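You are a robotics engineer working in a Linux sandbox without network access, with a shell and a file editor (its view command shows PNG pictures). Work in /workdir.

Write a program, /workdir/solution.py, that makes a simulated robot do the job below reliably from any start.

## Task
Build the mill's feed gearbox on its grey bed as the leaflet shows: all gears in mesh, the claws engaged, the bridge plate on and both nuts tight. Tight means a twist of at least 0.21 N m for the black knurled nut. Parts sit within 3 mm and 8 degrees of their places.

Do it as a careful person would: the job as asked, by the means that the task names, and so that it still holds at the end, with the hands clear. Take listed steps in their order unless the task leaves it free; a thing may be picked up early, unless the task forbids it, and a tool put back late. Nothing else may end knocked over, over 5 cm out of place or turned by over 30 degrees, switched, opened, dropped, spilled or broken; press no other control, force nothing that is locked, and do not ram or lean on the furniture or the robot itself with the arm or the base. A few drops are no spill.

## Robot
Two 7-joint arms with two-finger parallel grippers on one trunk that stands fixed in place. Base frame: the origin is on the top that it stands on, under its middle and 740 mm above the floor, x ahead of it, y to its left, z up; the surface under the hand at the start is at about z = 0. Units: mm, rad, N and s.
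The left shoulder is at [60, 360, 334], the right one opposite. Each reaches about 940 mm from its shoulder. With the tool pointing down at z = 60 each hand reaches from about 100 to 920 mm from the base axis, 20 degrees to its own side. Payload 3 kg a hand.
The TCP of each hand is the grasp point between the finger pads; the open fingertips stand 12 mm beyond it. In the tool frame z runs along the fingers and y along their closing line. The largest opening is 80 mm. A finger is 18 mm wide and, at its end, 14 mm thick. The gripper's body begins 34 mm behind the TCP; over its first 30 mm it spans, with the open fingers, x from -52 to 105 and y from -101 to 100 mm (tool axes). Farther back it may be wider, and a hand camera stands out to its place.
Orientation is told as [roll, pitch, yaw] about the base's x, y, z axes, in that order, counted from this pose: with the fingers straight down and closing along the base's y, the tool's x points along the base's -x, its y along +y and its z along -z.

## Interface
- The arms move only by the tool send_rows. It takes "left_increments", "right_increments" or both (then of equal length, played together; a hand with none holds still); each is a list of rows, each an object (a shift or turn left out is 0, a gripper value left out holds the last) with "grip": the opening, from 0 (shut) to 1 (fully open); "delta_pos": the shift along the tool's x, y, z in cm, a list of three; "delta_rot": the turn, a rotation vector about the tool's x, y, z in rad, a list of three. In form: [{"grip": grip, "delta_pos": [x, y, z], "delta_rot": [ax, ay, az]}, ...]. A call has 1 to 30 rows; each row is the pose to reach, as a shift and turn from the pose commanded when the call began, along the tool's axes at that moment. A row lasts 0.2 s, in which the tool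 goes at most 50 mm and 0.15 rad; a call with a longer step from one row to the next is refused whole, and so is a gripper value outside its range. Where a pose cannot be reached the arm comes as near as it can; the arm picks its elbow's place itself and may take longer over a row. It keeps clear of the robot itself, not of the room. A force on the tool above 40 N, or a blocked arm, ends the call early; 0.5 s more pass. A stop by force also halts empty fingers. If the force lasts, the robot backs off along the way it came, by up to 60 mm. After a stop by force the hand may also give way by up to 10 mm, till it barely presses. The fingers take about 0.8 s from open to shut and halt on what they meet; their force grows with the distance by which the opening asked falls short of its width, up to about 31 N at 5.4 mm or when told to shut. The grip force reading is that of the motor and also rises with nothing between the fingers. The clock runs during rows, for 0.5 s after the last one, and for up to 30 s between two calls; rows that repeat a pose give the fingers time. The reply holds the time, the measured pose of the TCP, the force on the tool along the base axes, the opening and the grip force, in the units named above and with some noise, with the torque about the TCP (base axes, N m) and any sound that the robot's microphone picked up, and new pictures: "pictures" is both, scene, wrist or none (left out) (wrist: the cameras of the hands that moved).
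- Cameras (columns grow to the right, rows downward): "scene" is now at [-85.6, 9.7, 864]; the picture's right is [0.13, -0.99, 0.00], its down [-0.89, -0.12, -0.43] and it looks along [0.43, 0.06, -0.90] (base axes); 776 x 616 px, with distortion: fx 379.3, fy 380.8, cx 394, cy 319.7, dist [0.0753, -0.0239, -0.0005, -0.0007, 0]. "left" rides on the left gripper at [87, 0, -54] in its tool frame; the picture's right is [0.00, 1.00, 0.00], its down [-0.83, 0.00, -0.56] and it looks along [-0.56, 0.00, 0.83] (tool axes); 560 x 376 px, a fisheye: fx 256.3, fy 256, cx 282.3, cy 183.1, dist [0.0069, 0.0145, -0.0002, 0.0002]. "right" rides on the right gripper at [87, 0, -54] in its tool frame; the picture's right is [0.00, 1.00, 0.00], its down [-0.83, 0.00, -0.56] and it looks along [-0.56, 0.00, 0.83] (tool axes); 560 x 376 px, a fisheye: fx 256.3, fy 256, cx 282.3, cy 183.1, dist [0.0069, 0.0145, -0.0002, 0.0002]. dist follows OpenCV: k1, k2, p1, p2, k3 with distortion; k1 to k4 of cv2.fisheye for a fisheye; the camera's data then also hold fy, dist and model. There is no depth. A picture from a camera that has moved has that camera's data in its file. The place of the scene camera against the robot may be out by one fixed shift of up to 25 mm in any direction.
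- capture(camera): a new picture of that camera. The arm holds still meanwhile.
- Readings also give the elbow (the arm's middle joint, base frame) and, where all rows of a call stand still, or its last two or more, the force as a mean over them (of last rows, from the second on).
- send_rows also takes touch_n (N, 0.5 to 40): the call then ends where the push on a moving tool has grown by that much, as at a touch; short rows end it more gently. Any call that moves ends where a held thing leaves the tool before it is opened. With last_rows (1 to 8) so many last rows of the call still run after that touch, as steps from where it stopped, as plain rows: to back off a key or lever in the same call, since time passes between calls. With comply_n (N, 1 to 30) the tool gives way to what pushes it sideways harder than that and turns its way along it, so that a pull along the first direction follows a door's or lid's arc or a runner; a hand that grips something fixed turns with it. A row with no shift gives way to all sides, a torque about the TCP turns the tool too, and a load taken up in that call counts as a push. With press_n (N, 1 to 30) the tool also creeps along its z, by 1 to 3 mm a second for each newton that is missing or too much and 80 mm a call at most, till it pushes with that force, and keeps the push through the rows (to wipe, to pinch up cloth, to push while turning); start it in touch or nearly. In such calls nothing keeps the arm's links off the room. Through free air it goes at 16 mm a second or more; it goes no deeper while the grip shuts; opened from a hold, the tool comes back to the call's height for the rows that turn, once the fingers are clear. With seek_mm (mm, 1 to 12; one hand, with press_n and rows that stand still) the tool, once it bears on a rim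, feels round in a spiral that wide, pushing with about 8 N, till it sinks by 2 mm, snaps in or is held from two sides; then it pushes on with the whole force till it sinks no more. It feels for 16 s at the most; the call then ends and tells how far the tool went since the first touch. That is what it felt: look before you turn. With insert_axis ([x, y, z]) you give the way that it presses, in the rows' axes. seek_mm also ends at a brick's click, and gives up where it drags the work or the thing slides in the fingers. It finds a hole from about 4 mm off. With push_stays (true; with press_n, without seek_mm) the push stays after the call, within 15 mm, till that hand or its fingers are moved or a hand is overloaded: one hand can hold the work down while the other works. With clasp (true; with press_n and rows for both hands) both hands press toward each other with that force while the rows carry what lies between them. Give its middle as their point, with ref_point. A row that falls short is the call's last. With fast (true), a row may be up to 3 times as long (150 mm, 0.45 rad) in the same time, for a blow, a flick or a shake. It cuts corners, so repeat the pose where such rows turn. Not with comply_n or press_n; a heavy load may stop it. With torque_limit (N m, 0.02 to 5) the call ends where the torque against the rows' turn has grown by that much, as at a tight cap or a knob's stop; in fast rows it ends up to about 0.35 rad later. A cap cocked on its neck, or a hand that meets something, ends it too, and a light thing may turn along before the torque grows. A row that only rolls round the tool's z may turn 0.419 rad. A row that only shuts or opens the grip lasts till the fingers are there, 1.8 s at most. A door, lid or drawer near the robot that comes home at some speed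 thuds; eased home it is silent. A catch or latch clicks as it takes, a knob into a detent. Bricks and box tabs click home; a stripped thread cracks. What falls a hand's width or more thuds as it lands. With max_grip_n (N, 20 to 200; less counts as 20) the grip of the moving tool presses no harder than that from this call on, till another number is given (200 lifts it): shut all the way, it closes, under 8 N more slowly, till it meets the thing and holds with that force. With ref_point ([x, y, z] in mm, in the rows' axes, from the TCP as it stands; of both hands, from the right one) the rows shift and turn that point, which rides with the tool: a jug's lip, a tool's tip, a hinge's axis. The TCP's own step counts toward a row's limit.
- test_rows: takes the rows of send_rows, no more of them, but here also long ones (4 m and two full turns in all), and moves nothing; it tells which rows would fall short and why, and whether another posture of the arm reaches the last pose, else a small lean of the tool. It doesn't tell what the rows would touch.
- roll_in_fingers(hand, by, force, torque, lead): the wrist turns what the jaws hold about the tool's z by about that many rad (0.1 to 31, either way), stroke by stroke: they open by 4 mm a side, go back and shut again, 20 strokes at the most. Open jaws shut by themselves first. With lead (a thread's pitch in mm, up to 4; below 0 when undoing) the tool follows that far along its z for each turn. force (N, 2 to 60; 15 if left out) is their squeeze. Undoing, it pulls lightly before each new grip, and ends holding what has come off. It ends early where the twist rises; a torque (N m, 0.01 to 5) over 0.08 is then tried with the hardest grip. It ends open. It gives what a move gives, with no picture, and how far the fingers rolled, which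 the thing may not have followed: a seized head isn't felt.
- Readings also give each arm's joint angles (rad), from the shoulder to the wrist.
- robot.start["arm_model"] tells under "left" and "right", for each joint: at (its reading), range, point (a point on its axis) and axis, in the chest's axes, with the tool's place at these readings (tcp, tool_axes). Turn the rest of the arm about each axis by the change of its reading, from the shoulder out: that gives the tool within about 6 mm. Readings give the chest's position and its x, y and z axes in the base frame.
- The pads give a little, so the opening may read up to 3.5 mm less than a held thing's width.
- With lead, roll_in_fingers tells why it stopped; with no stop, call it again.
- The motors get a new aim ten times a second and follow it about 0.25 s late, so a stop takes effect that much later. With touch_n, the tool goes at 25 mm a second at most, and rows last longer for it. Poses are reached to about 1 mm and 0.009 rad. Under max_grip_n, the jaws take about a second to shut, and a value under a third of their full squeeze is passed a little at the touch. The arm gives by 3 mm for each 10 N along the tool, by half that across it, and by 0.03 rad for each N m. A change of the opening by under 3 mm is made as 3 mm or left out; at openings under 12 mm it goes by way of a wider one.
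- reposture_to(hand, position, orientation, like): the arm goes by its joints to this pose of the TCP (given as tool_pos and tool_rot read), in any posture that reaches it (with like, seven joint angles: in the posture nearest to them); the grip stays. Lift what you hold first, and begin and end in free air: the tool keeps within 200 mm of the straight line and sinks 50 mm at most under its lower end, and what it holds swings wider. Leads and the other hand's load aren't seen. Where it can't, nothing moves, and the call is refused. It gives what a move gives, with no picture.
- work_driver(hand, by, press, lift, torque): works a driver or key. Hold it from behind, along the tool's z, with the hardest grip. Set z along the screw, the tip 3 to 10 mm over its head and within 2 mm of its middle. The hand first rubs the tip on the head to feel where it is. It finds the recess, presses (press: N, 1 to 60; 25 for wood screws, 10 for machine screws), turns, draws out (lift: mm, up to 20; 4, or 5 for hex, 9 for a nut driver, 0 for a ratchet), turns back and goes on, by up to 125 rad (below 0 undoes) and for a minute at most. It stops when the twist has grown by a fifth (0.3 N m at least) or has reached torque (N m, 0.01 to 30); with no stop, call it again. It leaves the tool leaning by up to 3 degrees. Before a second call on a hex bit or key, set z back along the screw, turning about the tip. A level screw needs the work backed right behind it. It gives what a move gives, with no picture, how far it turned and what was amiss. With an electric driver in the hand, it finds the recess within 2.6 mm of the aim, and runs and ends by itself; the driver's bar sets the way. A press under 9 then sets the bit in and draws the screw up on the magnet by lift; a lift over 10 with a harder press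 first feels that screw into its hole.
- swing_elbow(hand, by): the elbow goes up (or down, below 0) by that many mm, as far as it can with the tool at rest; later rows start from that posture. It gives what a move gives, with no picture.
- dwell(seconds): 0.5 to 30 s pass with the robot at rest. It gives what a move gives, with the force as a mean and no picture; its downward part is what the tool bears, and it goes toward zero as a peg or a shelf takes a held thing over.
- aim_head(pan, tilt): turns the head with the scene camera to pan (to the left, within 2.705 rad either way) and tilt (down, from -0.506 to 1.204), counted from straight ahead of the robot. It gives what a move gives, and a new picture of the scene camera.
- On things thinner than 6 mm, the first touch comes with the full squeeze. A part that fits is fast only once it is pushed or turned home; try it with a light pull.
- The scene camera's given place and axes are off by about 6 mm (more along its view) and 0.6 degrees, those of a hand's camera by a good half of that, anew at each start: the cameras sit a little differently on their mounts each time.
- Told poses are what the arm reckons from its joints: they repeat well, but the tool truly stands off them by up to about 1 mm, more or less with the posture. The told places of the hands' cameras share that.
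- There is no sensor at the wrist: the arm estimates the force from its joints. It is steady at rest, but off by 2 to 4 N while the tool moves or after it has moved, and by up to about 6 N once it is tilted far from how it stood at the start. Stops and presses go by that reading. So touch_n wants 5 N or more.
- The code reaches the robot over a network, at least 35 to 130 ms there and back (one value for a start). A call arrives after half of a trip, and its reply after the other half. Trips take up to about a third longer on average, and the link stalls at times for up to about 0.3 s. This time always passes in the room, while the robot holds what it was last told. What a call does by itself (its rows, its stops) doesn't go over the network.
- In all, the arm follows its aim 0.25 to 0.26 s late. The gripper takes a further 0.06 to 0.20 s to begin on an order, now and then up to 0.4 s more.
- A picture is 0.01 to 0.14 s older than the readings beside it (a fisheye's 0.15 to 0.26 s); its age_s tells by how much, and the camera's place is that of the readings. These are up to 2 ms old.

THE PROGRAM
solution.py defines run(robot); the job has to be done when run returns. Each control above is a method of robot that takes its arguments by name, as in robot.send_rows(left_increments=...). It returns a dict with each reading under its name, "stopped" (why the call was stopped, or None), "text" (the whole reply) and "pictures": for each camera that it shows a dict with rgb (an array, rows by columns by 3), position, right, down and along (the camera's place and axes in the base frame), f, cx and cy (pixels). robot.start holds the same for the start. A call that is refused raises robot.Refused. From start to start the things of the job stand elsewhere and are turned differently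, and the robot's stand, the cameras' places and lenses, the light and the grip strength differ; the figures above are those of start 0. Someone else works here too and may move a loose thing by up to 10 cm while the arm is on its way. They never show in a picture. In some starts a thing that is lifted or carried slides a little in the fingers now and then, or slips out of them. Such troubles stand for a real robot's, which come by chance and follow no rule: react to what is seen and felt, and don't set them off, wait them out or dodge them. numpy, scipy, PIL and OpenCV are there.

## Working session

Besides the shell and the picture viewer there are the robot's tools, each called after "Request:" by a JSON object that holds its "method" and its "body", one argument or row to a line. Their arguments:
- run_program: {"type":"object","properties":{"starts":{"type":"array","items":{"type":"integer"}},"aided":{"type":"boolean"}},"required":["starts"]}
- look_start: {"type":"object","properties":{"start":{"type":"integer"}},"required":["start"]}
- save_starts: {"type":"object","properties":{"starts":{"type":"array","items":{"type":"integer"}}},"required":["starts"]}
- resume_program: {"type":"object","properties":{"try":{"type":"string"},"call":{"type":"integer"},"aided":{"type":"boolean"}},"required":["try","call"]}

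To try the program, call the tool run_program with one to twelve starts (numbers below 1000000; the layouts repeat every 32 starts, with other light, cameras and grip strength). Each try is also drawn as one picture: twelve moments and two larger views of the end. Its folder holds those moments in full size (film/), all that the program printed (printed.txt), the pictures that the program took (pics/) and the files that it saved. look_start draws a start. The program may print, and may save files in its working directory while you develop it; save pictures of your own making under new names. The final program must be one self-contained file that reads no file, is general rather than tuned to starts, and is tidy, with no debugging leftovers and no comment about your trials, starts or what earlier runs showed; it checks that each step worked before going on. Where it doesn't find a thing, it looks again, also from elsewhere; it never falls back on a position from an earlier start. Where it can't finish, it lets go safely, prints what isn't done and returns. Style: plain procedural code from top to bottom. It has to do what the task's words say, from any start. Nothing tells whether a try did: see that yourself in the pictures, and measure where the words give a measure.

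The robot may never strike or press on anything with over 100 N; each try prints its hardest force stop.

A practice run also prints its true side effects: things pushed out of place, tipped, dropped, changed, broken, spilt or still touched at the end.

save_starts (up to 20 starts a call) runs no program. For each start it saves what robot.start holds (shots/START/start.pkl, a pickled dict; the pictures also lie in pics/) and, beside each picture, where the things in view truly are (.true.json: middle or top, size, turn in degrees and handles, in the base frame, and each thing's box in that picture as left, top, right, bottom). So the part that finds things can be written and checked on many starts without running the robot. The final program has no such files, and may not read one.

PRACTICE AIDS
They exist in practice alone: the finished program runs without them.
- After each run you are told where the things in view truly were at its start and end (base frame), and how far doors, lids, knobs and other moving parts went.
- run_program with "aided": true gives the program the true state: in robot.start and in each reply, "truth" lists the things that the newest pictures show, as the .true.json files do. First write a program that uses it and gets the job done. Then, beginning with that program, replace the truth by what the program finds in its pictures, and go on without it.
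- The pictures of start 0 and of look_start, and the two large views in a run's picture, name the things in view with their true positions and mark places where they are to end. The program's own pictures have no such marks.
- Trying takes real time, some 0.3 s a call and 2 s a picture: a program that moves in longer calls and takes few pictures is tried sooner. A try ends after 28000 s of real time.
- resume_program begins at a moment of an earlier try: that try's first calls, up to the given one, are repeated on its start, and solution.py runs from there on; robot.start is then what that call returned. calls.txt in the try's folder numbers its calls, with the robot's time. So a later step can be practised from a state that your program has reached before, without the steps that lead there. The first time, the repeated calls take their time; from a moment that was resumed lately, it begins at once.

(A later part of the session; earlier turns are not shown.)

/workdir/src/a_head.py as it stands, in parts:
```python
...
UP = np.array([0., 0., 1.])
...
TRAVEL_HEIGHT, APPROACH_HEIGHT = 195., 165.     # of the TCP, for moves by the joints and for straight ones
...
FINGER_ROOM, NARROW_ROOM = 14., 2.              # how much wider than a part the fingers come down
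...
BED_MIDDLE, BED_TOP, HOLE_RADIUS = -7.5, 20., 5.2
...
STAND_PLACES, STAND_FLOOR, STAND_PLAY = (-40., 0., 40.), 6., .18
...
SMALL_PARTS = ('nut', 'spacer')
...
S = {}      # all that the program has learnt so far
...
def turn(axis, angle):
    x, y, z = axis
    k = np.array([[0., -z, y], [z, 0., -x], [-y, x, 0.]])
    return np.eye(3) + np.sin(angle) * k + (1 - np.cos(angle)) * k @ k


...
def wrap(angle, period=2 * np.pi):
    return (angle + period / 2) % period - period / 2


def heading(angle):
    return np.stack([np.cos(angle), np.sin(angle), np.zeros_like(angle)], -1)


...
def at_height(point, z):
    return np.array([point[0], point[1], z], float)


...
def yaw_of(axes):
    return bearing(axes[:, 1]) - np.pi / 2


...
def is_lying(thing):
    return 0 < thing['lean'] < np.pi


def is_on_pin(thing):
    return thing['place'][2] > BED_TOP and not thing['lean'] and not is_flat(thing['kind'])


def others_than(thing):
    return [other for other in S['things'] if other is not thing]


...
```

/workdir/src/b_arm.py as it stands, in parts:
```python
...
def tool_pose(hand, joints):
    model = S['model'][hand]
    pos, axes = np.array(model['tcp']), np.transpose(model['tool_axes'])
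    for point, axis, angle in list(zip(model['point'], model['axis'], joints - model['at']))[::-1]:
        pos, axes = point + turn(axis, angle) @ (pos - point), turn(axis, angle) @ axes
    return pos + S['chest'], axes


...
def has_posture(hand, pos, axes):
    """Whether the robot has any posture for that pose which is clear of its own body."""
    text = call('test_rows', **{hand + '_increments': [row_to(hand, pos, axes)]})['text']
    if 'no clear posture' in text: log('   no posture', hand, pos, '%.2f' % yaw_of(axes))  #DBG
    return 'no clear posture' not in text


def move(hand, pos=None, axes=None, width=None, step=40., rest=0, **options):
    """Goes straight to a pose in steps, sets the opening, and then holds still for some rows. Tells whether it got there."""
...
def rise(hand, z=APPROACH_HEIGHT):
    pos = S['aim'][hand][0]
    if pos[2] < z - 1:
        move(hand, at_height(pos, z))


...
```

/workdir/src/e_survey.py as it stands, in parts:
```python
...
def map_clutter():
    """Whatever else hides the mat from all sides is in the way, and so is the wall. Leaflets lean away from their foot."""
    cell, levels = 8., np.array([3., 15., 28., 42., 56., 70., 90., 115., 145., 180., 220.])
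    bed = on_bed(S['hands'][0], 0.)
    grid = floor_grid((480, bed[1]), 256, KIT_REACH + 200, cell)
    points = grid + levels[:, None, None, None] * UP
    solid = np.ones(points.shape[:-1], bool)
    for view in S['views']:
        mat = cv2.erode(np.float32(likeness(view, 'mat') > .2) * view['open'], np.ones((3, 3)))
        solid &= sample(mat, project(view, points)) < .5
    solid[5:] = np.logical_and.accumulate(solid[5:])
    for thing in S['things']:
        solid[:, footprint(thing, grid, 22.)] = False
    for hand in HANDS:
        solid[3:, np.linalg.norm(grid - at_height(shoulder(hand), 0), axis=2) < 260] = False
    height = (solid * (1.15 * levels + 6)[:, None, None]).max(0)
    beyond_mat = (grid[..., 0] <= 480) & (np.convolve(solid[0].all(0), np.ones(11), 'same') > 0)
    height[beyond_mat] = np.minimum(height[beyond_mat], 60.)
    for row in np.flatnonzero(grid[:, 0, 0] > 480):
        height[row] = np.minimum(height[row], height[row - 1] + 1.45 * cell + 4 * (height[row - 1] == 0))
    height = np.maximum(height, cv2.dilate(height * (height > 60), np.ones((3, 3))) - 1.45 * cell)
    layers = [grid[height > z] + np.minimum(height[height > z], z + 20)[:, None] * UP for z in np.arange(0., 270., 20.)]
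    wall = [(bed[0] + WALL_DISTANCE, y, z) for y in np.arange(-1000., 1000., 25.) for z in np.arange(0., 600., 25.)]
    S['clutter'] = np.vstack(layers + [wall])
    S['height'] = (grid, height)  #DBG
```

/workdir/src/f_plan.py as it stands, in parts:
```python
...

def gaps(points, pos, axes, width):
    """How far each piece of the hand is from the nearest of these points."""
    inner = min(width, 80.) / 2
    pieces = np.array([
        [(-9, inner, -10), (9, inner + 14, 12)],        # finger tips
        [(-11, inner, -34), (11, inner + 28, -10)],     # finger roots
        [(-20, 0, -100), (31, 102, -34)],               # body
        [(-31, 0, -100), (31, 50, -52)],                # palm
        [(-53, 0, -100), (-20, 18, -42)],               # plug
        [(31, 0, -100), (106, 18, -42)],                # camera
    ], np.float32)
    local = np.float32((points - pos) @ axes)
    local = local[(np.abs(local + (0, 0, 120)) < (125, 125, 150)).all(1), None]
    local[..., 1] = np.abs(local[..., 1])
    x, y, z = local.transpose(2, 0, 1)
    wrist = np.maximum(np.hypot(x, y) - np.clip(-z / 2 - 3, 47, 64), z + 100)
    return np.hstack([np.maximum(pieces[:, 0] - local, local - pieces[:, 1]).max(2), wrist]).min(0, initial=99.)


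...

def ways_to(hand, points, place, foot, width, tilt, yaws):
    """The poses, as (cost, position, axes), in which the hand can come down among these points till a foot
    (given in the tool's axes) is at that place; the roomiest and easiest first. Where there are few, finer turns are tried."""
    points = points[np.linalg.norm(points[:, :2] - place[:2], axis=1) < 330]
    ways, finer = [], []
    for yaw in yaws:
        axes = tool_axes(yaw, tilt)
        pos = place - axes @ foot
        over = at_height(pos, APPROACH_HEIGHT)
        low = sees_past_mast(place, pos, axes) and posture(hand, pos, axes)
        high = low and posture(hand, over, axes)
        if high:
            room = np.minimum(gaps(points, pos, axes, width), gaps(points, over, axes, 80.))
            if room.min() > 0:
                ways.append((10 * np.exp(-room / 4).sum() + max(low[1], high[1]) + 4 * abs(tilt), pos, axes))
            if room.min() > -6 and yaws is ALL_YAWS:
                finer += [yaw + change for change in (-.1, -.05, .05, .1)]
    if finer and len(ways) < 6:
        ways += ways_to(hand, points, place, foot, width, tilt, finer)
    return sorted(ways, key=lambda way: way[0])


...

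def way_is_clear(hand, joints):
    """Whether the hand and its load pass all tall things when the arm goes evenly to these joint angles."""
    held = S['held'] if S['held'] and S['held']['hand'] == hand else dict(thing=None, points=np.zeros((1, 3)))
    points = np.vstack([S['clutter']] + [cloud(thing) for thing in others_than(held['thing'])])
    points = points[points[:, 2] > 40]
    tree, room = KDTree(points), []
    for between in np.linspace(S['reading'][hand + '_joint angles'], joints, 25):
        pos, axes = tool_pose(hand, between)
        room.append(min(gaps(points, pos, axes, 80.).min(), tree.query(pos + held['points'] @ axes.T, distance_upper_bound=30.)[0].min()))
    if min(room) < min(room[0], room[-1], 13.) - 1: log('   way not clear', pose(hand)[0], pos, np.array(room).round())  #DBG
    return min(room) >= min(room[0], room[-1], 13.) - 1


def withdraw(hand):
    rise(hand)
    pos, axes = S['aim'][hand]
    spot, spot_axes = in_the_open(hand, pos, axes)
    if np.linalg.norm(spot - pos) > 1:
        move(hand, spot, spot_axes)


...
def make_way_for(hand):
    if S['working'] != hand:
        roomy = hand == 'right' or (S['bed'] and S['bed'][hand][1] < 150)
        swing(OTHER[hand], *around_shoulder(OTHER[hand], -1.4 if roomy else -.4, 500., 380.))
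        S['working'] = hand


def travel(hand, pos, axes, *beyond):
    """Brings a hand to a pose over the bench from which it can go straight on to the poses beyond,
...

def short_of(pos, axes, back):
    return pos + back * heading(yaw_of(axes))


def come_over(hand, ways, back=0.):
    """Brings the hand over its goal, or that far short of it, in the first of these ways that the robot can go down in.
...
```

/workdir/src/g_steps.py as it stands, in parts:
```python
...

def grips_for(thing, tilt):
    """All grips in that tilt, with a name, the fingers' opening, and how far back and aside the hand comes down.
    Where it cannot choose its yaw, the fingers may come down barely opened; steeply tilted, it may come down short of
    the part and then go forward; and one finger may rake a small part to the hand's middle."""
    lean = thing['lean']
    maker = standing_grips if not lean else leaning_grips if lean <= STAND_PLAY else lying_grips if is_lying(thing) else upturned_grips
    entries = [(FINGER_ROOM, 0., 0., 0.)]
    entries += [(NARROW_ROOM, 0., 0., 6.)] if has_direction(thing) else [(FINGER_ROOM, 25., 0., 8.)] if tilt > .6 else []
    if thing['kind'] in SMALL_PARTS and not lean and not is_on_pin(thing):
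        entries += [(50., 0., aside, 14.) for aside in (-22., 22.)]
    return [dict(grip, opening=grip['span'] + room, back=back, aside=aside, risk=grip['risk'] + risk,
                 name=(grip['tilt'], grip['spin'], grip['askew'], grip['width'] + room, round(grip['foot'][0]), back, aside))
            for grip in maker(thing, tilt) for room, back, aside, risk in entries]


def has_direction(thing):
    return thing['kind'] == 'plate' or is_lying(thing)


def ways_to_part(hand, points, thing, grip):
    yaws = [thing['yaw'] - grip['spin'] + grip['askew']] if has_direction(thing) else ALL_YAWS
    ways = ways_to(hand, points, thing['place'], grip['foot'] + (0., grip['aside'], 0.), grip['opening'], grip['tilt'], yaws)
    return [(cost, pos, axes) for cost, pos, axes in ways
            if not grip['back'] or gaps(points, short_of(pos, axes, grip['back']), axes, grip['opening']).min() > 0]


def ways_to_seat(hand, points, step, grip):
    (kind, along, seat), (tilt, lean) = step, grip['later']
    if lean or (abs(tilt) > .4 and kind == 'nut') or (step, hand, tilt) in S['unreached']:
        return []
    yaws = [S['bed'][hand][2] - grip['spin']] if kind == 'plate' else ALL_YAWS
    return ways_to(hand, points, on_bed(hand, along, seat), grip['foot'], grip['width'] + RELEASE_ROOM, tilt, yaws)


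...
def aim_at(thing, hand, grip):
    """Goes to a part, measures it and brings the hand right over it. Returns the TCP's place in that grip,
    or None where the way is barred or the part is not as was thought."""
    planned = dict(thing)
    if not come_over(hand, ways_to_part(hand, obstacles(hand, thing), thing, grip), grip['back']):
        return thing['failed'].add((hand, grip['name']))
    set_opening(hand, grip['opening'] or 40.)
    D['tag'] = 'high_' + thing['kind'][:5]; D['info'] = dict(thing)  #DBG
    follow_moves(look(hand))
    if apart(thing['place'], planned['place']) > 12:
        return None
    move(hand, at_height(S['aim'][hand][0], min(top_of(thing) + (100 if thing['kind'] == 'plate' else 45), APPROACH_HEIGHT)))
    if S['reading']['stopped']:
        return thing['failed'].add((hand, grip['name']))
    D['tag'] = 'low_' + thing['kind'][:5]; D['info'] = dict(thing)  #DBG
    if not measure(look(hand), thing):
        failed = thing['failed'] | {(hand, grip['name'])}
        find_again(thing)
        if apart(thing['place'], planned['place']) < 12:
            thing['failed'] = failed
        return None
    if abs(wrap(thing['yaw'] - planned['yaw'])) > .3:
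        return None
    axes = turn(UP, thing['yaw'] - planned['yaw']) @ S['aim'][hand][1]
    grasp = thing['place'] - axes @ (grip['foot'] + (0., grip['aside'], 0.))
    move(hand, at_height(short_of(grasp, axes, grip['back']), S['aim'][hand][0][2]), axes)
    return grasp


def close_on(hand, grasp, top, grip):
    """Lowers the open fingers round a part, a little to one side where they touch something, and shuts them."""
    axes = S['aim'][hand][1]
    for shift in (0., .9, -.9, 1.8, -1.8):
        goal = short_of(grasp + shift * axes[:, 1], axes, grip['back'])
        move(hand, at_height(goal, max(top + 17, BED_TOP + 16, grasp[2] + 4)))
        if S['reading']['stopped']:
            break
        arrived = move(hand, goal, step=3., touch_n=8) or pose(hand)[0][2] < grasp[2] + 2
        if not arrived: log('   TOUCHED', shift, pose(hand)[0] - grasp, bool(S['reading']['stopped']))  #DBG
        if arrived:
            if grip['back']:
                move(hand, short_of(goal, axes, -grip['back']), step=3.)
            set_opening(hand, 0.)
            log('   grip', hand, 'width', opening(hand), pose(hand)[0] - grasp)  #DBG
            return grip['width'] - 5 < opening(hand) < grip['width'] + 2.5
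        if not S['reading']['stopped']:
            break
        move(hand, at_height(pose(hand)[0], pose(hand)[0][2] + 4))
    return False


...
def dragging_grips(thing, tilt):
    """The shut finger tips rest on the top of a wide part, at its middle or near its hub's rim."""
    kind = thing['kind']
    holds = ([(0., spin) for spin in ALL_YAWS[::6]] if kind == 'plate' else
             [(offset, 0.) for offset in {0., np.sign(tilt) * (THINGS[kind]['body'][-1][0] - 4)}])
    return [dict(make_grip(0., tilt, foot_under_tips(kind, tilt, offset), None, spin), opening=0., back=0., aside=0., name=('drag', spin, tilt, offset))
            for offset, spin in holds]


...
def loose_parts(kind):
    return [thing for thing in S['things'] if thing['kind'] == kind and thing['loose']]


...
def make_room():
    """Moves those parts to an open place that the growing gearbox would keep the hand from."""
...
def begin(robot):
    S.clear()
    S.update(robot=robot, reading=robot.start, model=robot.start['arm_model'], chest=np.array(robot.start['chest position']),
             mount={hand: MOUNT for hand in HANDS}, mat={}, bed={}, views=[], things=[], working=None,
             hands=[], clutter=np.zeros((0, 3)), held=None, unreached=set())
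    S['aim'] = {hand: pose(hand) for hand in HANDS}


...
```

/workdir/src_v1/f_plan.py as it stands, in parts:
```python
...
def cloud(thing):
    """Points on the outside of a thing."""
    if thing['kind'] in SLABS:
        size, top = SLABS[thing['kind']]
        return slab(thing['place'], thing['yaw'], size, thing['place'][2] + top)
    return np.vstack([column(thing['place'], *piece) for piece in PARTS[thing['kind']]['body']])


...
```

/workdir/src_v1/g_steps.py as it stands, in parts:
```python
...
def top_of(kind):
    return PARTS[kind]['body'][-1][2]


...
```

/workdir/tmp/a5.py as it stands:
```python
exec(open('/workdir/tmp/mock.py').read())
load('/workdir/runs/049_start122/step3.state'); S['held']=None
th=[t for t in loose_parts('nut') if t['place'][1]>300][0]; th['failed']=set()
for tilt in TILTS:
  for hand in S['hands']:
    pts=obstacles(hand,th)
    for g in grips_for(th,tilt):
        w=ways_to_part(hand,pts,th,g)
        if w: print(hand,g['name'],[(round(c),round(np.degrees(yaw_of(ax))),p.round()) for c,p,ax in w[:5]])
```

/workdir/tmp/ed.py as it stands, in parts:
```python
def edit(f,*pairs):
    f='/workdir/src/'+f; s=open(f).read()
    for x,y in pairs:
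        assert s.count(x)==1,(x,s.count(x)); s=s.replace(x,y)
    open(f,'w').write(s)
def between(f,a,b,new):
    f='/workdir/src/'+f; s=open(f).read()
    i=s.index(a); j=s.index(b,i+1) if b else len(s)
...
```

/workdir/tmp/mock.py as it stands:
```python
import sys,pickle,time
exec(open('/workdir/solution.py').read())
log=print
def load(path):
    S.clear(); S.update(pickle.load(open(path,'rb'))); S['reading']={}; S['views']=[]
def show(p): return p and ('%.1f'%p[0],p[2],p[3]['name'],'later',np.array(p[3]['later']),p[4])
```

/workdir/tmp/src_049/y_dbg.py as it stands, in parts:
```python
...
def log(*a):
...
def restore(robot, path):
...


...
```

Request:
{"method": "resume_program", "body": {
  "try": "049_start122",
  "call": 222,
  "aided": true
}}

```text
start 122: the program crashed; ended at 313 s after 2 calls; force stops 0; side effects: none; picture: runs/055_start122/film.png
truly, at the start (base frame, mm): steel axle middle [247.0, 435.0, 44.0], turned -103.0 degrees; steel axle middle [238.0, 396.0, 44.0], turned -103.0 degrees; flanged bush middle [414.0, 269.0, 24.0], turned 75.0 degrees; steel axle middle [230.0, 357.0, 44.0], turned -103.0 degrees; flanged bush middle [343.0, 268.0, 24.0], turned -98.0 degrees; steel gear middle [281.0, -60.0, 12.0], turned -173.0 degrees; brass gear middle [289.0, -154.0, 12.0], turned 27.0 degrees; short spacer middle [476.0, 88.0, 12.0], turned -48.0 degrees; cream gear middle [391.0, -124.0, 9.0], turned -119.0 degrees; blue pillar middle [456.0, 396.0, 24.0], turned 180.0 degrees; blue pillar middle [459.0, 328.0, 24.0], turned 29.0 degrees; bridge plate middle [387.0, 62.0, 5.0], turned -102.0 degrees; black knurled nut middle [165.0, 313.0, 9.0], turned -98.0 degrees; gearbox leaflet middle [631.0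, 150.0, 133.0], turned -90.0 degrees; axle stand middle [238.0, 396.0, 10.0], turned -103.0 degrees
truly, at the end (base frame, mm): steel axle middle [267.0, 210.0, 43.0], turned 152.0 degrees; flanged bush middle [109.0, 144.0, 24.0], turned 128.0 degrees; steel axle middle [267.0, 158.0, 43.0], turned 153.0 degrees; steel axle middle [267.0, 105.0, 43.0], turned -57.0 degrees; flanged bush middle [343.0, 268.0, 24.0], turned -98.0 degrees; black gear middle [140.0, -191.0, 21.0], turned -140.0 degrees; steel gear middle [281.0, -60.0, 12.0], turned -173.0 degrees; brass gear middle [289.0, -154.0, 12.0], turned 27.0 degrees; cream gear middle [391.0, -124.0, 9.0], turned -119.0 degrees; blue pillar middle [456.0, 396.0, 24.0], turned 180.0 degrees; bridge plate middle [387.0, 62.0, 5.0], turned -102.0 degrees; black knurled nut middle [165.0, 313.0, 9.0], turned -98.0 degrees; black knurled nut middle [178.0, 8.0, 9.0], turned 9.0 degrees; axle stand middle [238.0, 396.0, 10.0], turned -102.0 degrees; bridge clamp middle [237.0, 830.0, 10.0], turned -94.0 degrees; bridge clamp middle [237.0, 915.0, 10.0], turned -85.0 degrees
Traceback (most recent call last):
  File "solution.py", line 1935, in run
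    make_room()
    ~~~~~~~~~^^
  File "solution.py", line 1828, in make_room
    fetch(STEPS[number], [thing], aside=True)
    ~~~~~^^^^^^^^^^^^^^^^^^^^^^^^^^^^^^^^^^^^
  File "solution.py", line 1787, in fetch
    if not pick(thing, hand, grip) and is_on_pin(thing):
           ~~~~^^^^^^^^^^^^^^^^^^^
  File "solution.py", line 1436, in pick
    grasp = aim_at(thing, hand, grip)
  File "solution.py", line 1387, in aim_at
    if not come_over(hand, ways_to_part(hand, obstacles(hand, thing), thing, grip), grip['back']):
           ~~~~~~~~~^^^^^^^^^^^^^^^^^^^^^^^^^^^^^^^^^^^^^^^^^^^^^^^^^^^^^^^^^^^^^^^^^^^^^^^^^^^^^
  File "solution.py", line 952, in come_over
    if len(tried) < 4 and all(abs(wrap(yaw_of(axes) - yaw)) > .12 for yaw in tried) and has_posture(hand, pos, axes):
                                                                                        ~~~~~~~~~~~^^^^^^^^^^^^^^^^^
  File "solution.py", line 377, in has_posture
    text = call('test_rows', **{hand + '_increments': [row_to(hand, pos, axes)]})['text']
           ~~~~^^^^^^^^^^^^^^^^^^^^^^^^^^^^^^^^^^^^^^^^^^^^^^^^^^^^^^^^^^^^^^^^^^
  File "solution.py", line 1927, in call
    log('CALL', name, h, pose(h)[0], np.array(S['reading'][h + '_joint angles']), r['t'], [(t['centre'], t['yaw']) for t in r.get('truth') or [] if 'gearbox leaflet' in t['name']])
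                                                                                  ~^^^^^
KeyError: 't'
```

```bash
cd /workdir; grep -E "CALL|way not" runs/055_start122/log.txt | cut -c1-220 | head -70
```

```text
(no output)
```

```bash
cd /workdir; python3 - <<'EOF'
import pickle,glob
for f in sorted(glob.glob('runs/05[0-5]_start122/v*.pkl')):
    d=pickle.load(open(f,'rb'))
    L=[(t['centre'],t['size'],t['yaw'],t['tilt']) for t in d['truth'] or [] if 'gearbox leaflet' in t['name']]
    if L: print(f[5:], d['r']['t'], L)
EOF
cat > tmp/a6.py <<'EOF'
exec(open('/workdir/tmp/mock.py').read())
load('/workdir/runs/049_start122/step2.state'); S['held']=None
def chain(hand,joints):
    m=S['model'][hand]; P=np.array(m['point'],float); out=P.copy()
    for i in range(6,-1,-1):
        R=turn(m['axis'][i],joints[i]-m['at'][i]); out[i+1:]=P[i]+(out[i+1:]-P[i])@R.T
    return out+S['chest']
a=np.array([2.13,.05,-1.32,2.45,-.1,1.46,-.15]); b=np.array([-1.36,-.18,-.04,2.15,-.01,1.17,.01])
for q in np.linspace(a,b,21):
    pos,ax=tool_pose('left',q); c=chain('left',q)
    print(pos.round(),ax[:,2].round(2),'elbow',c[3].round(),'wrist',c[5].round(),c[6].round(),'gap',gaps(S['clutter'],pos,ax,80.).min().round())
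C=S['clutter']; C=C[(np.abs(C[:,1]-150)<200)&(C[:,0]<730)&(C[:,2]>60)]
for x in range(540,730,16): 
    m=np.abs(C[:,0]-x)<5
    if m.any(): print(x,C[m,2].max(),C[m,1].min(),C[m,1].max())
EOF
python3 tmp/a6.py
```

```text
051_start122/v006_close_bush.pkl 363.6 [([631.0, 150.0, 133.0], [420.0, 193.0, 265.0], -90.0, 0)]
051_start122/v007_close_bush.pkl 372.0 [([631.0, 150.0, 133.0], [420.0, 193.0, 265.0], -90.0, 0)]
051_start122/v009_low_bush.pkl 394.1 [([631.0, 150.0, 133.0], [420.0, 193.0, 265.0], -90.0, 0)]
051_start122/v010_close_bush.pkl 432.2 [([631.0, 150.0, 133.0], [420.0, 193.0, 265.0], -90.0, 0)]
051_start122/v012_high_bush.pkl 452.1 [([631.0, 150.0, 133.0], [420.0, 193.0, 265.0], -90.0, 0)]
051_start122/v013_low_bush.pkl 455.0 [([631.0, 150.0, 133.0], [420.0, 193.0, 265.0], -90.0, 0)]
052_start122/v002_close_nut.pkl 432.0 [([627.0, 306.0, 133.0], [420.0, 193.0, 265.0], -84.0, 0)]
052_start122/v006_close_nut.pkl 568.2 [([627.0, 306.0, 133.0], [420.0, 193.0, 265.0], -84.0, 0)]
053_start122/v001_low_nut.pkl 332.3 [([627.0, 306.0, 133.0], [420.0, 193.0, 265.0], -84.0, 0)]
053_start122/v002_close_nut.pkl 362.6 [([627.0, 306.0, 133.0], [420.0, 193.0, 265.0], -84.0, 0)]
[292. 154. 195.] [-0.39  0.6  -0.7 ] elbow [109. 287. 649.] wrist [328.  74. 402.] [331.  94. 265.] gap 99.0
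[319. 172. 197.] [-0.44  0.53 -0.72] elbow [119. 295. 649.] wrist [361. 103. 407.] [364. 119. 269.] gap 99.0
[345. 194. 200.] [-0.48  0.45 -0.75] elbow [127. 306. 649.] wrist [391. 137. 412.] [394. 149. 274.] gap 99.0
[370. 220. 203.] [-0.52  0.38 -0.77] elbow [133. 317. 649.] wrist [416. 174. 418.] [421. 182. 280.] gap 99.0
[392. 249. 208.] [-0.53  0.3  -0.79] elbow [137. 329. 650.] wrist [438. 214. 425.] [446. 219. 287.] gap 99.0
[412. 281. 213.] [-0.54  0.22 -0.81] elbow [139. 341. 650.] wrist [455. 257. 432.] [466. 260. 294.] gap 99.0
[429. 317. 219.] [-0.53  0.14 -0.84] elbow [139. 353. 651.] wrist [466. 301. 440.] [482. 303. 303.] gap 99.0
[442. 356. 226.] [-0.51  0.07 -0.86] elbow [137. 364. 651.] wrist [472. 347. 449.] [493. 349. 312.] gap 99.0
[450. 397. 234.] [-0.48  0.   -0.88] elbow [133. 375. 652.] wrist [473. 394. 458.] [499. 397. 321.] gap 99.0
[454. 441. 243.] [-0.44 -0.06 -0.89] elbow [127. 384. 653.] wrist [468. 441. 467.] [499. 446. 332.] gap 99.0
[453. 486. 252.] [-0.4  -0.1  -0.91] elbow [120. 392. 654.] wrist [458. 486. 477.] [493. 496. 343.] gap 99.0
[447. 531. 262.] [-0.34 -0.14 -0.93] elbow [112. 398. 654.] wrist [442. 530. 487.] [481. 545. 355.] gap 99.0
[434. 577. 273.] [-0.29 -0.16 -0.94] elbow [104. 402. 655.] wrist [421. 572. 498.] [463. 593. 368.] gap 99.0
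[416. 622. 285.] [-0.23 -0.17 -0.96] elbow [ 96. 404. 656.] wrist [395. 611. 508.] [439. 640. 380.] gap 99.0
[392. 666. 297.] [-0.18 -0.17 -0.97] elbow [ 87. 404. 656.] wrist [365. 647. 520.] [410. 683. 394.] gap 99.0
[362. 707. 310.] [-0.13 -0.16 -0.98] elbow [ 80. 403. 657.] wrist [331. 678. 531.] [375. 724. 408.] gap 99.0
[327. 745. 323.] [-0.09 -0.14 -0.99] elbow [ 74. 401. 658.] wrist [294. 705. 542.] [336. 760. 422.] gap 99.0
[287. 779. 337.] [-0.05 -0.11 -0.99] elbow [ 69. 398. 658.] wrist [255. 727. 553.] [292. 791. 436.] gap 99.0
[243. 809. 351.] [-0.02 -0.08 -1.  ] elbow [ 65. 393. 659.] wrist [213. 745. 564.] [245. 817. 451.] gap 99.0
[195. 833. 365.] [-0.01 -0.04 -1.  ] elbow [ 63. 389. 659.] wrist [171. 757. 576.] [195. 837. 465.] gap 99.0
[143. 852. 380.] [-0.  0. -1.] elbow [ 62. 385. 660.] wrist [128. 765. 586.] [144. 852. 480.] gap 99.0
572 73.6 -43.16570331338525 348.8342966866147
588 96.79999999999998 -43.16570331338525 348.8342966866147
604 119.99999999999997 -43.16570331338525 348.8342966866147
620 143.19999999999996 -43.16570331338525 348.8342966866147
636 166.39999999999995 -43.16570331338525 348.8342966866147
652 189.59999999999994 -43.16570331338525 348.8342966866147
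668 212.79999999999993 -43.16570331338525 348.8342966866147
684 235.99999999999991 -43.16570331338525 348.8342966866147
700 259.0 -43.16570331338525 348.8342966866147
716 259.0 -43.16570331338525 348.8342966866147
```

```bash
cd /workdir; cat > tmp/a6.py <<'EOF'
exec(open('/workdir/tmp/mock.py').read())
load('/workdir/runs/049_start122/step2.state'); S['held']=None
def chain(hand,joints):
    m=S['model'][hand]; P=np.array(m['point'],float); out=P.copy()
    for i in range(6,-1,-1):
        R=turn(m['axis'][i],joints[i]-m['at'][i]); out[i+1:]=P[i]+(out[i+1:]-P[i])@R.T
    return out+S['chest']
T=np.array([(535+193*s,y,265*s) for s in np.linspace(0,1,80) for y in np.arange(-60,361,5.)])
for a,b in (([-0.36,-0.32,-0.04,2.56,-0.02,0.9,0.01],[0.8,0.83,0.46,1.33,-0.03,0.88,-1.09]),([0.58,0.96,0.8,1.31,-0.4,0.92,-0.9],[0.07,0.31,1.02,2.23,0.06,0.92,-2.09])):
  for q in np.linspace(a,b,21):
    pos,ax=tool_pose('right',q); c=chain('right',q)
    print(pos.round(),ax[:,2].round(2),'yaw %.0f'%np.degrees(yaw_of(ax)),'wrist',c[5].round(),'gap',gaps(S['clutter'],pos,ax,80.).min().round(),'true',gaps(T,pos,ax,80.).round())
EOF
python3 tmp/a6.py; grep -n "way not clear" runs/049_start122/log.txt | sed -n 1,200p | cut -c1-200 | tail -8;  grep -n "SAVE step[23]" runs/049_start122/log.txt
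```

```text
[ 446. -524.  279.] [ 0. -0. -1.] yaw -23 wrist [ 365. -490.  486.] gap 99.0 true [99. 99. 99. 99. 99. 99. 99.]
[ 478. -499.  282.] [ 0.   -0.01 -1.  ] yaw -15 wrist [ 393. -470.  489.] gap 99.0 true [99. 99. 99. 99. 99. 99. 99.]
[ 508. -469.  284.] [ 0.01 -0.02 -1.  ] yaw -7 wrist [ 420. -446.  490.] gap 99.0 true [99. 99. 99. 99. 99. 99. 99.]
[ 535. -435.  284.] [ 0.01 -0.02 -1.  ] yaw 1 wrist [ 445. -418.  489.] gap 99.0 true [99. 99. 99. 99. 99. 99. 99.]
[ 560. -397.  283.] [ 0.02 -0.02 -1.  ] yaw 9 wrist [ 468. -387.  488.] gap 99.0 true [99. 99. 99. 99. 99. 99. 99.]
[ 581. -355.  282.] [ 0.03 -0.02 -1.  ] yaw 17 wrist [ 488. -353.  486.] gap 68.0 true [99. 99. 99. 99. 99. 99. 99.]
[ 599. -310.  279.] [ 0.03 -0.01 -1.  ] yaw 25 wrist [ 505. -317.  483.] gap 51.0 true [99. 99. 99. 99. 99. 99. 99.]
[ 612. -261.  275.] [ 0.04 -0.   -1.  ] yaw 33 wrist [ 518. -278.  479.] gap 51.0 true [99. 99. 99. 99. 99. 99. 99.]
[ 621. -211.  271.] [ 0.04  0.01 -1.  ] yaw 40 wrist [ 528. -238.  474.] gap 34.0 true [99. 99. 99. 99. 99. 99. 99.]
[ 624. -159.  266.] [ 0.04  0.03 -1.  ] yaw 48 wrist [ 533. -196.  469.] gap 26.0 true [99. 99. 99. 99. 99. 99. 99.]
[ 623. -105.  261.] [ 0.04  0.05 -1.  ] yaw 56 wrist [ 535. -154.  462.] gap 18.0 true [75. 73. 64. 62. 44. 99. 99.]
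[616. -52. 255.] [ 0.03  0.08 -1.  ] yaw 64 wrist [ 533. -111.  456.] gap 17.0 true [24. 24. 27. 47. 50. 66. 93.]
[604.   2. 249.] [ 0.02  0.1  -0.99] yaw 71 wrist [526. -68. 448.] gap 17.0 true [32. 28. 19. 50. 59. 69. 84.]
[587.  54. 242.] [ 0.01  0.13 -0.99] yaw 79 wrist [516. -26. 440.] gap 16.0 true [44. 35. 28. 61. 73. 81. 92.]
[565. 105. 236.] [-0.01  0.15 -0.99] yaw 86 wrist [502.  15. 432.] gap 28.0 true [63. 49. 52. 72. 99. 97. 99.]
[539. 154. 229.] [-0.04  0.18 -0.98] yaw -267 wrist [485.  55. 424.] gap 46.0 true [84. 82. 63. 78. 99. 99. 99.]
[508. 201. 222.] [-0.06  0.2  -0.98] yaw -260 wrist [464.  93. 415.] gap 82.0 true [99. 99. 99. 99. 99. 99. 99.]
[474. 244. 215.] [-0.09  0.22 -0.97] yaw -253 wrist [441. 129. 405.] gap 99.0 true [99. 99. 99. 99. 99. 99. 99.]
[437. 285. 208.] [-0.13  0.24 -0.96] yaw -246 wrist [415. 162. 396.] gap 99.0 true [99. 99. 99. 99. 99. 99. 99.]
[396. 322. 201.] [-0.16  0.26 -0.95] yaw -240 wrist [386. 194. 386.] gap 99.0 true [99. 99. 99. 99. 99. 99. 99.]
[354. 355. 194.] [-0.2   0.27 -0.94] yaw -234 wrist [356. 222. 375.] gap 99.0 true [99. 99. 99. 99. 99. 99. 99.]
[359. 355. 195.] [-0.2   0.28 -0.94] yaw -235 wrist [374. 216. 371.] gap 99.0 true [99. 99. 99. 99. 99. 99. 99.]
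[355. 346. 202.] [-0.21  0.27 -0.94] yaw -232 wrist [372. 208. 379.] gap 99.0 true [99. 99. 99. 99. 99. 99. 99.]
[351. 337. 208.] [-0.22  0.26 -0.94] yaw -228 wrist [370. 201. 385.] gap 99.0 true [99. 99. 99. 99. 99. 99. 99.]
[347. 328. 213.] [-0.24  0.26 -0.94] yaw -225 wrist [368. 193. 392.] gap 99.0 true [99. 99. 99. 99. 99. 99. 99.]
[342. 318. 218.] [-0.25  0.25 -0.94] yaw -222 wrist [365. 184. 398.] gap 99.0 true [99. 99. 99. 99. 99. 99. 99.]
[338. 308. 222.] [-0.26  0.24 -0.94] yaw -219 wrist [362. 176. 403.] gap 99.0 true [99. 99. 99. 99. 99. 99. 99.]
[333. 297. 226.] [-0.27  0.23 -0.94] yaw -216 wrist [359. 167. 408.] gap 99.0 true [99. 99. 99. 99. 99. 99. 99.]
[328. 286. 228.] [-0.27  0.22 -0.94] yaw -213 wrist [355. 159. 411.] gap 99.0 true [99. 99. 99. 99. 99. 99. 99.]
[323. 274. 230.] [-0.28  0.21 -0.94] yaw -210 wrist [352. 150. 415.] gap 99.0 true [99. 99. 99. 99. 99. 99. 99.]
[318. 262. 231.] [-0.29  0.19 -0.94] yaw -208 wrist [348. 140. 417.] gap 99.0 true [99. 99. 99. 99. 99. 99. 99.]
[313. 250. 231.] [-0.3   0.18 -0.94] yaw -205 wrist [343. 131. 419.] gap 99.0 true [99. 99. 99. 99. 99. 99. 99.]
[308. 237. 230.] [-0.3   0.16 -0.94] yaw -202 wrist [339. 122. 421.] gap 99.0 true [99. 99. 99. 99. 99. 99. 99.]
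[303. 224. 229.] [-0.31  0.15 -0.94] yaw -199 wrist [334. 112. 421.] gap 99.0 true [99. 99. 99. 99. 99. 99. 99.]
[297. 211. 227.] [-0.31  0.13 -0.94] yaw -197 wrist [329. 102. 421.] gap 99.0 true [99. 99. 99. 99. 99. 99. 99.]
[292. 197. 224.] [-0.32  0.11 -0.94] yaw -194 wrist [325.  93. 421.] gap 99.0 true [99. 99. 99. 99. 99. 99. 99.]
[288. 183. 220.] [-0.32  0.09 -0.94] yaw -191 wrist [320.  83. 419.] gap 99.0 true [99. 99. 99. 99. 99. 99. 99.]
[283. 168. 216.] [-0.33  0.08 -0.94] yaw -189 wrist [315.  72. 417.] gap 99.0 true [99. 99. 99. 99. 99. 99. 99.]
[278. 153. 211.] [-0.33  0.06 -0.94] yaw -187 wrist [310.  62. 415.] gap 99.0 true [99. 99. 99. 99. 99. 99. 99.]
[273. 137. 206.] [-0.34  0.04 -0.94] yaw -184 wrist [305.  51. 411.] gap 99.0 true [99. 99. 99. 99. 99. 99. 99.]
[269. 121. 200.] [-0.34  0.02 -0.94] yaw -182 wrist [300.  40. 408.] gap 99.0 true [99. 99. 99. 99. 99. 99. 99.]
[265. 104. 194.] [-0.35 -0.01 -0.94] yaw -180 wrist [296.  29. 403.] gap 99.0 true [99. 99. 99. 99. 99. 99. 99.]
73:   way not clear [ 520.4 -554.6  380.2] [355.08 355.91 194.85] [99. 99. 99. 99. 69. 50. 33. 25.  9. -1. -5. -8. -7. -3.  3. 10. 27. 23. 41. 60. 99. 99. 99. 99. 99.]
71:SAVE step2 t 256.4
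77:SAVE step3 t 298.2
```

```bash
cd /workdir; cat > tmp/e1.py <<'EOF'
exec(open('/workdir/tmp/ed.py').read())
between('g_steps.py','def grips_for','def has_direction','''def grips_for(thing, tilt):
    """All grips in that tilt, with a name, the fingers' opening, and how far back and aside the hand comes down.
    Where it cannot choose its yaw, the fingers may come down barely opened. Else a tilted hand may come down short of
    the part and then go forward, and one finger may rake a small part to the hand's middle."""
    lean = thing['lean']
    maker = standing_grips if not lean else leaning_grips if lean <= STAND_PLAY else lying_grips if is_lying(thing) else upturned_grips
    entries = [(FINGER_ROOM, 0., 0.), (NARROW_ROOM, 0., 0.)]
    if not has_direction(thing):
        backs = (0., 25.) if tilt > .6 else (0., -12.) if tilt < -.4 else (0.,)
        asides = (0., -22., 22.) if thing['kind'] in SMALL_PARTS and not lean and not is_on_pin(thing) else (0.,)
        entries = [(50. if aside else FINGER_ROOM, back, aside) for back in backs for aside in asides]
    return [dict(grip, opening=grip['span'] + room, back=back, aside=aside,
                 risk=grip['risk'] + 6 * (room < FINGER_ROOM) + 8 * bool(back) + 14 * bool(aside),
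                 name=(grip['tilt'], grip['spin'], grip['askew'], grip['width'] + room, round(grip['foot'][0]), back, aside))
            for grip in maker(thing, tilt) for room, back, aside in entries]


''')
edit('e_survey.py',("""    height = np.maximum(height, cv2.dilate(height * (height > 60), np.ones((3, 3))) - 1.45 * cell)
""","""    height = np.maximum(height, cv2.dilate(height * (height > 60), np.ones((1, 5))))
"""))
between('f_plan.py','def way_is_clear','def withdraw','''def way_is_clear(hand, joints):
    """Whether the hand and its load pass all tall things when the arm goes evenly to these joint angles.
    What is not part of the kit gets a wider berth."""
    held = S['held'] if S['held'] and S['held']['hand'] == hand else dict(thing=None, points=np.zeros((1, 3)))
    path = [tool_pose(hand, between) for between in np.linspace(S['reading'][hand + '_joint angles'], joints, 25)]
    kit = np.vstack([np.zeros((1, 3))] + [cloud(thing) for thing in others_than(held['thing'])])
    for points, berth in ((kit, 13.), (S['clutter'], 45.)):
        points = points[points[:, 2] > 40]
        tree = KDTree(points)
        room = [min(gaps(points, pos, axes, 80., berth).min(), tree.query(pos + held['points'] @ axes.T, distance_upper_bound=berth)[0].min(), berth)
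                for pos, axes in path]
        if min(room) < min(room[0], room[-1]) - 1 - berth / 15:
            log('   way not clear', path[0][0], path[-1][0], np.array(room).round())  #DBG
            return False
    return True


''')
edit('f_plan.py',
('''def gaps(points, pos, axes, width):
    """How far each piece of the hand is from the nearest of these points."""''','''def gaps(points, pos, axes, width, reach=19.):
    """How far each piece of the hand is from the nearest of these points, as far as they are within reach of the hand."""'''),
("< (125, 125, 150)).all(1)","< np.add((106, 106, 132), reach)).all(1)"))
EOF
python3 tmp/e1.py; cat > src/z_t9.py <<'EOF'



def run(robot):
    begin(robot)
    aim = S['aim']
    restore(robot, '049_start122/step3')
    S['aim'] = aim
    for t in S['things']: t['failed'] = set()
    make_room()
    log([(t['kind'], t['place']) for t in loose_parts('nut')])
EOF
python3 build.py t9; python3 tmp/a5.py
```

```text
1934 lines
right (-0.35, 0.0, 0.0, 79.0, 7, 0.0, -22.0) [(31, -180, array([166., 291.,  19.])), (31, -177, array([167., 291.,  19.])), (33, -171, array([170., 291.,  19.])), (33, -174, array([168., 291.,  19.]))]
right (-0.35, 0.0, 0.0, 79.0, -1, 0.0, -22.0) [(17, -171, array([176., 292.,  16.])), (19, -168, array([177., 293.,  16.])), (19, -174, array([175., 292.,  16.])), (23, -177, array([174., 291.,  16.])), (24, -165, array([178., 293.,  16.]))]
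right (-0.45, 0.0, 0.0, 79.0, 9, 0.0, -22.0) [(27, -174, array([168., 291.,  20.])), (28, -171, array([170., 291.,  20.])), (30, -168, array([171., 291.,  20.]))]
right (-0.45, 0.0, 0.0, 79.0, 9, -12.0, -22.0) [(27, -174, array([168., 291.,  20.])), (28, -171, array([170., 291.,  20.]))]
right (-0.45, 0.0, 0.0, 79.0, 1, 0.0, -22.0) [(20, -171, array([176., 292.,  16.])), (29, -162, array([179., 294.,  16.]))]
right (-0.55, 0.0, 0.0, 79.0, 13, 0.0, -22.0) [(35, -162, array([173., 292.,  25.]))]
```

Request:
{"method": "resume_program", "body": {
  "try": "049_start122",
  "call": 222,
  "aided": true
}}

```text
start 122: the program ran to its end; ended at 380 s after 21 calls; force stops 0; side effects: none; picture: runs/056_start122/film.png
truly, at the start (base frame, mm): steel axle middle [247.0, 435.0, 44.0], turned -103.0 degrees; steel axle middle [238.0, 396.0, 44.0], turned -103.0 degrees; flanged bush middle [414.0, 269.0, 24.0], turned 75.0 degrees; steel axle middle [230.0, 357.0, 44.0], turned -103.0 degrees; flanged bush middle [343.0, 268.0, 24.0], turned -98.0 degrees; steel gear middle [281.0, -60.0, 12.0], turned -173.0 degrees; brass gear middle [289.0, -154.0, 12.0], turned 27.0 degrees; short spacer middle [476.0, 88.0, 12.0], turned -48.0 degrees; cream gear middle [391.0, -124.0, 9.0], turned -119.0 degrees; blue pillar middle [456.0, 396.0, 24.0], turned 180.0 degrees; blue pillar middle [459.0, 328.0, 24.0], turned 29.0 degrees; bridge plate middle [387.0, 62.0, 5.0], turned -102.0 degrees; black knurled nut middle [165.0, 313.0, 9.0], turned -98.0 degrees; gearbox leaflet middle [631.0, 150.0, 133.0], turned -90.0 degrees; axle stand middle [238.0, 396.0, 10.0], turned -103.0 degrees
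truly, at the end (base frame, mm): steel axle middle [267.0, 210.0, 43.0], turned 152.0 degrees; flanged bush middle [109.0, 144.0, 24.0], turned 128.0 degrees; steel axle middle [267.0, 158.0, 43.0], turned 153.0 degrees; flanged bush middle [414.0, 269.0, 24.0], turned 75.0 degrees; steel axle middle [267.0, 105.0, 43.0], turned -57.0 degrees; flanged bush middle [343.0, 268.0, 24.0], turned -98.0 degrees; black gear middle [140.0, -191.0, 21.0], turned -140.0 degrees; steel gear middle [281.0, -60.0, 12.0], turned -173.0 degrees; brass gear middle [289.0, -154.0, 12.0], turned 27.0 degrees; blue pillar middle [456.0, 396.0, 24.0], turned 180.0 degrees; blue pillar middle [459.0, 328.0, 24.0], turned 29.0 degrees; bridge plate middle [387.0, 62.0, 5.0], turned -102.0 degrees; black knurled nut middle [165.0, 313.0, 9.0], turned -98.0 degrees; black knurled nut middle [178.0, 8.0, 9.0], turned 9.0 degrees; axle stand middle [238.0, 396.0, 10.0], turned -102.0 degrees; gearbox leaflet middle [627.0, 306.0, 133.0], turned -84.0 degrees
```

```bash
cd /workdir; grep -vE "try lean" runs/056_start122/log.txt | cut -c1-220 | head -70
```

```text
later nut [166.   312.83   0.  ] None
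('nut', -115.0, 78.0) right (-0.35, 0.0, 0.0, 79.0, -1, 0.0, -22.0) [166.   312.83   0.  ] lean 0.00 cost 39.4 True t 299.3
   no posture right [176.45 292.25  15.86] -2.98
   no posture right [177.47 292.8   15.86] -2.93
   no posture right [175.16 291.64  15.86] -3.04
   no posture right [174.09 291.21  15.86] -3.09
   no posture right [178.46 293.4   15.86] -2.88
   no posture right [179.41 294.04  15.86] -2.83
later nut [166.   312.83   0.  ] None
('nut', -115.0, 78.0) right (-0.35, 0.0, 0.0, 79.0, 7, 0.0, -22.0) [166.   312.83   0.  ] lean 0.00 cost 61.1 True t 299.3
   no posture right [166.   290.83  19.36] -3.14
   no posture right [167.1  290.86  19.36] -3.09
   no posture right [169.54 291.12  19.36] -2.98
   no posture right [168.2  290.94  19.36] -3.04
later nut [166.   312.83   0.  ] None
('nut', -115.0, 78.0) right (-0.45, 0.0, 0.0, 79.0, 9, 0.0, -22.0) [166.   312.83   0.  ] lean 0.00 cost 91.0 False t 299.3
   no posture right [168.2  290.94  19.72] -3.04
   no posture right [169.54 291.12  19.72] -2.98
   no posture right [170.62 291.33  19.72] -2.93
later nut [166.   312.83   0.  ] None
('nut', -115.0, 78.0) right (-0.45, 0.0, 0.0, 79.0, 1, 0.0, -22.0) [166.   312.83   0.  ] lean 0.00 cost 106.3 False t 299.3
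   test_rows right [176.45 292.25  16.22] row 2, 3 (row 2: the arm would meet the robot's body; short by 73.0 mm and 0.0 rad; no clear posture reaches t
   no posture right [179.41 294.04  16.22] -2.83
later nut [166.   312.83   0.  ] None
('nut', -115.0, 78.0) right (-0.45, 0.0, 0.0, 79.0, 9, -12.0, -22.0) [166.   312.83   0.  ] lean 0.00 cost 129.0 False t 356.9
   no posture right [168.2  290.94  19.72] -3.04
   no posture right [169.54 291.12  19.72] -2.98
later nut [166.   312.83   0.  ] None
('nut', -115.0, 78.0) right (-0.55, 0.0, 0.0, 79.0, 13, 0.0, -22.0) [166.   312.83   0.  ] lean 0.00 cost 144.4 False t 356.9
   no posture right [172.75 291.9   24.6 ] -2.83
later nut [166.   312.83   0.  ] None
[('nut', array([178.  ,   8.83,   0.  ])), ('nut', array([166.  , 312.83,   0.  ]))]
```

```bash
cd /workdir; cat > tmp/e1.py <<'EOF'
exec(open('/workdir/tmp/ed.py').read())
between('g_steps.py','def grips_for','def has_direction','''def grips_for(thing, tilt):
    """All grips in that tilt, with a name, the fingers' opening, and how far aslant and aside the hand comes down.
    Where it cannot choose its yaw, the fingers may come down barely opened. For a part that stands on the mat a tilted hand
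    may come down aslant, and one finger may rake a small part to the hand's middle."""
    lean = thing['lean']
    maker = standing_grips if not lean else leaning_grips if lean <= STAND_PLAY else lying_grips if is_lying(thing) else upturned_grips
    entries = [(FINGER_ROOM, 0., 0.)]
    if has_direction(thing):
        entries.append((NARROW_ROOM, 0., 0.))
    elif thing['place'][2] == 0:
        slants = (0., .45 * np.sign(tilt)) if abs(tilt - .1) > .5 else (0.,)
        asides = (0., -22., 22.) if thing['kind'] in SMALL_PARTS else (0.,)
        entries = [(50. if aside else FINGER_ROOM, slant, aside) for slant in slants for aside in asides]
    return [dict(grip, opening=grip['span'] + room, slant=slant, aside=aside,
                 risk=grip['risk'] + 6 * (room < FINGER_ROOM) + 8 * bool(slant) + 14 * bool(aside),
                 name=(grip['tilt'], grip['spin'], grip['askew'], grip['width'] + room, round(grip['foot'][0]), slant, aside))
            for grip in maker(thing, tilt) for room, slant, aside in entries]


''')
between('g_steps.py',"    ways = ways_to(hand, points, thing['place'], grip['foot'] + ","def ways_to_seat","""    return ways_to(hand, points, thing['place'], grip['foot'] + (0., grip['aside'], 0.), grip['opening'], grip['tilt'], yaws, grip['slant'])


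""")
edit('g_steps.py',
("thing, grip), grip['back']):","thing, grip), grip['slant']):"),
("    move(hand, at_height(S['aim'][hand][0], min(top_of(thing) + (100 if thing['kind'] == 'plate' else 45), APPROACH_HEIGHT)))\n",
 "    z = min(top_of(thing) + (100 if thing['kind'] == 'plate' else 45), APPROACH_HEIGHT)\n    move(hand, above(*S['aim'][hand], z, grip['slant']))\n"),
("    move(hand, at_height(short_of(grasp, axes, grip['back']), S['aim'][hand][0][2]), axes)\n","    move(hand, above(grasp, axes, z, grip['slant']), axes)\n"),
("""        goal = short_of(grasp + shift * axes[:, 1], axes, grip['back'])
        move(hand, at_height(goal, max(top + 17, BED_TOP + 16, grasp[2] + 4)))
""","""        goal = grasp + shift * axes[:, 1]
        move(hand, above(goal, axes, max(top + 17, BED_TOP + 16, grasp[2] + 4), grip['slant']))
"""),
("""            if grip['back']:
                move(hand, short_of(goal, axes, -grip['back']), step=3.)
""",""),
("""    if grip['back']:
        move(hand, at_height(short_of(grasp, axes, grip['back']), pos[2] + 4), step=5.)
    rise(hand)
""","""    move(hand, above(*S['aim'][hand], APPROACH_HEIGHT, grip['slant']))
"""),
("opening=0., back=0., aside=0.","opening=0., slant=0., aside=0."))
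between('f_plan.py','def short_of',None,'''def come_over(hand, ways, slant=0.):
    """Brings the hand over its goal in the first of these ways that the robot can go down in. Tells whether it did."""
    tried = []
    for _, pos, axes in ways:
        make_way_for(hand)
        if len(tried) < 4 and all(abs(wrap(yaw_of(axes) - yaw)) > .12 for yaw in tried) and has_posture(hand, pos, axes):
            tried.append(yaw_of(axes))
            if travel(hand, above(pos, axes, APPROACH_HEIGHT, slant), axes, (pos, axes)):
                return True
    return False


''')
edit('f_plan.py',
("def ways_to(hand, points, place, foot, width, tilt, yaws):",'''def above(pos, axes, z, slant):
    """The point at that height on the line that rises from a pose, with that slant toward the camera's side."""
    return pos + (z - pos[2]) * (UP + slant * heading(yaw_of(axes)))


def ways_to(hand, points, place, foot, width, tilt, yaws, slant=0.):'''),
("        over = at_height(pos, APPROACH_HEIGHT)\n","        over = above(pos, axes, APPROACH_HEIGHT, slant)\n"),
("""            if room.min() > 0:
""","""            for z in pos[2] + np.array([15., 35., 60.] if slant else []):
                room = np.minimum(room, gaps(points, above(pos, axes, z, slant), axes, width))
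            if room.min() > 0:
"""),
("width, tilt, finer)","width, tilt, finer, slant)"))
EOF
python3 tmp/e1.py; python3 build.py t9; python3 tmp/a5.py
```

```text
1932 lines
right (-0.35, 0.0, 0.0, 79.0, 7, 0.0, -22.0) [(31, -180, array([166., 291.,  19.])), (31, -177, array([167., 291.,  19.])), (33, -171, array([170., 291.,  19.])), (33, -174, array([168., 291.,  19.]))]
right (-0.35, 0.0, 0.0, 79.0, -1, 0.0, -22.0) [(17, -171, array([176., 292.,  16.])), (19, -168, array([177., 293.,  16.])), (19, -174, array([175., 292.,  16.])), (23, -177, array([174., 291.,  16.])), (24, -165, array([178., 293.,  16.]))]
right (-0.45, 0.0, 0.0, 79.0, 9, 0.0, -22.0) [(27, -174, array([168., 291.,  20.])), (28, -171, array([170., 291.,  20.])), (30, -168, array([171., 291.,  20.]))]
right (-0.45, 0.0, 0.0, 43.0, 9, np.float64(-0.45), 0.0) [(29, -177, array([166., 313.,  20.])), (29, -174, array([166., 313.,  20.])), (35, -171, array([166., 313.,  20.])), (44, -168, array([166., 313.,  20.]))]
right (-0.45, 0.0, 0.0, 79.0, 9, np.float64(-0.45), -22.0) [(22, -174, array([168., 291.,  20.])), (23, -171, array([170., 291.,  20.])), (25, -168, array([171., 291.,  20.]))]
right (-0.45, 0.0, 0.0, 79.0, 1, 0.0, -22.0) [(20, -171, array([176., 292.,  16.])), (29, -162, array([179., 294.,  16.]))]
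right (-0.45, 0.0, 0.0, 43.0, 1, np.float64(-0.45), 0.0) [(21, -183, array([173., 312.,  16.])), (21, -171, array([173., 314.,  16.])), (21, -180, array([173., 313.,  16.])), (21, -174, array([173., 314.,  16.])), (22, -177, array([173., 313.,  16.]))]
right (-0.45, 0.0, 0.0, 79.0, 1, np.float64(-0.45), -22.0) [(17, -171, array([176., 292.,  16.])), (27, -162, array([179., 294.,  16.]))]
right (-0.45, 0.0, 0.0, 79.0, 1, np.float64(-0.45), 22.0) [(20, -189, array([176., 333.,  16.])), (21, -192, array([177., 333.,  16.])), (22, -186, array([175., 334.,  16.]))]
right (-0.55, 0.0, 0.0, 79.0, 13, 0.0, -22.0) [(35, -162, array([173., 292.,  25.]))]
right (-0.55, 0.0, 0.0, 79.0, 13, np.float64(-0.45), -22.0) [(33, -162, array([173., 292.,  25.]))]
right (-0.55, 0.0, 0.0, 79.0, 13, np.float64(-0.45), 22.0) [(24, -186, array([168., 335.,  25.]))]
```

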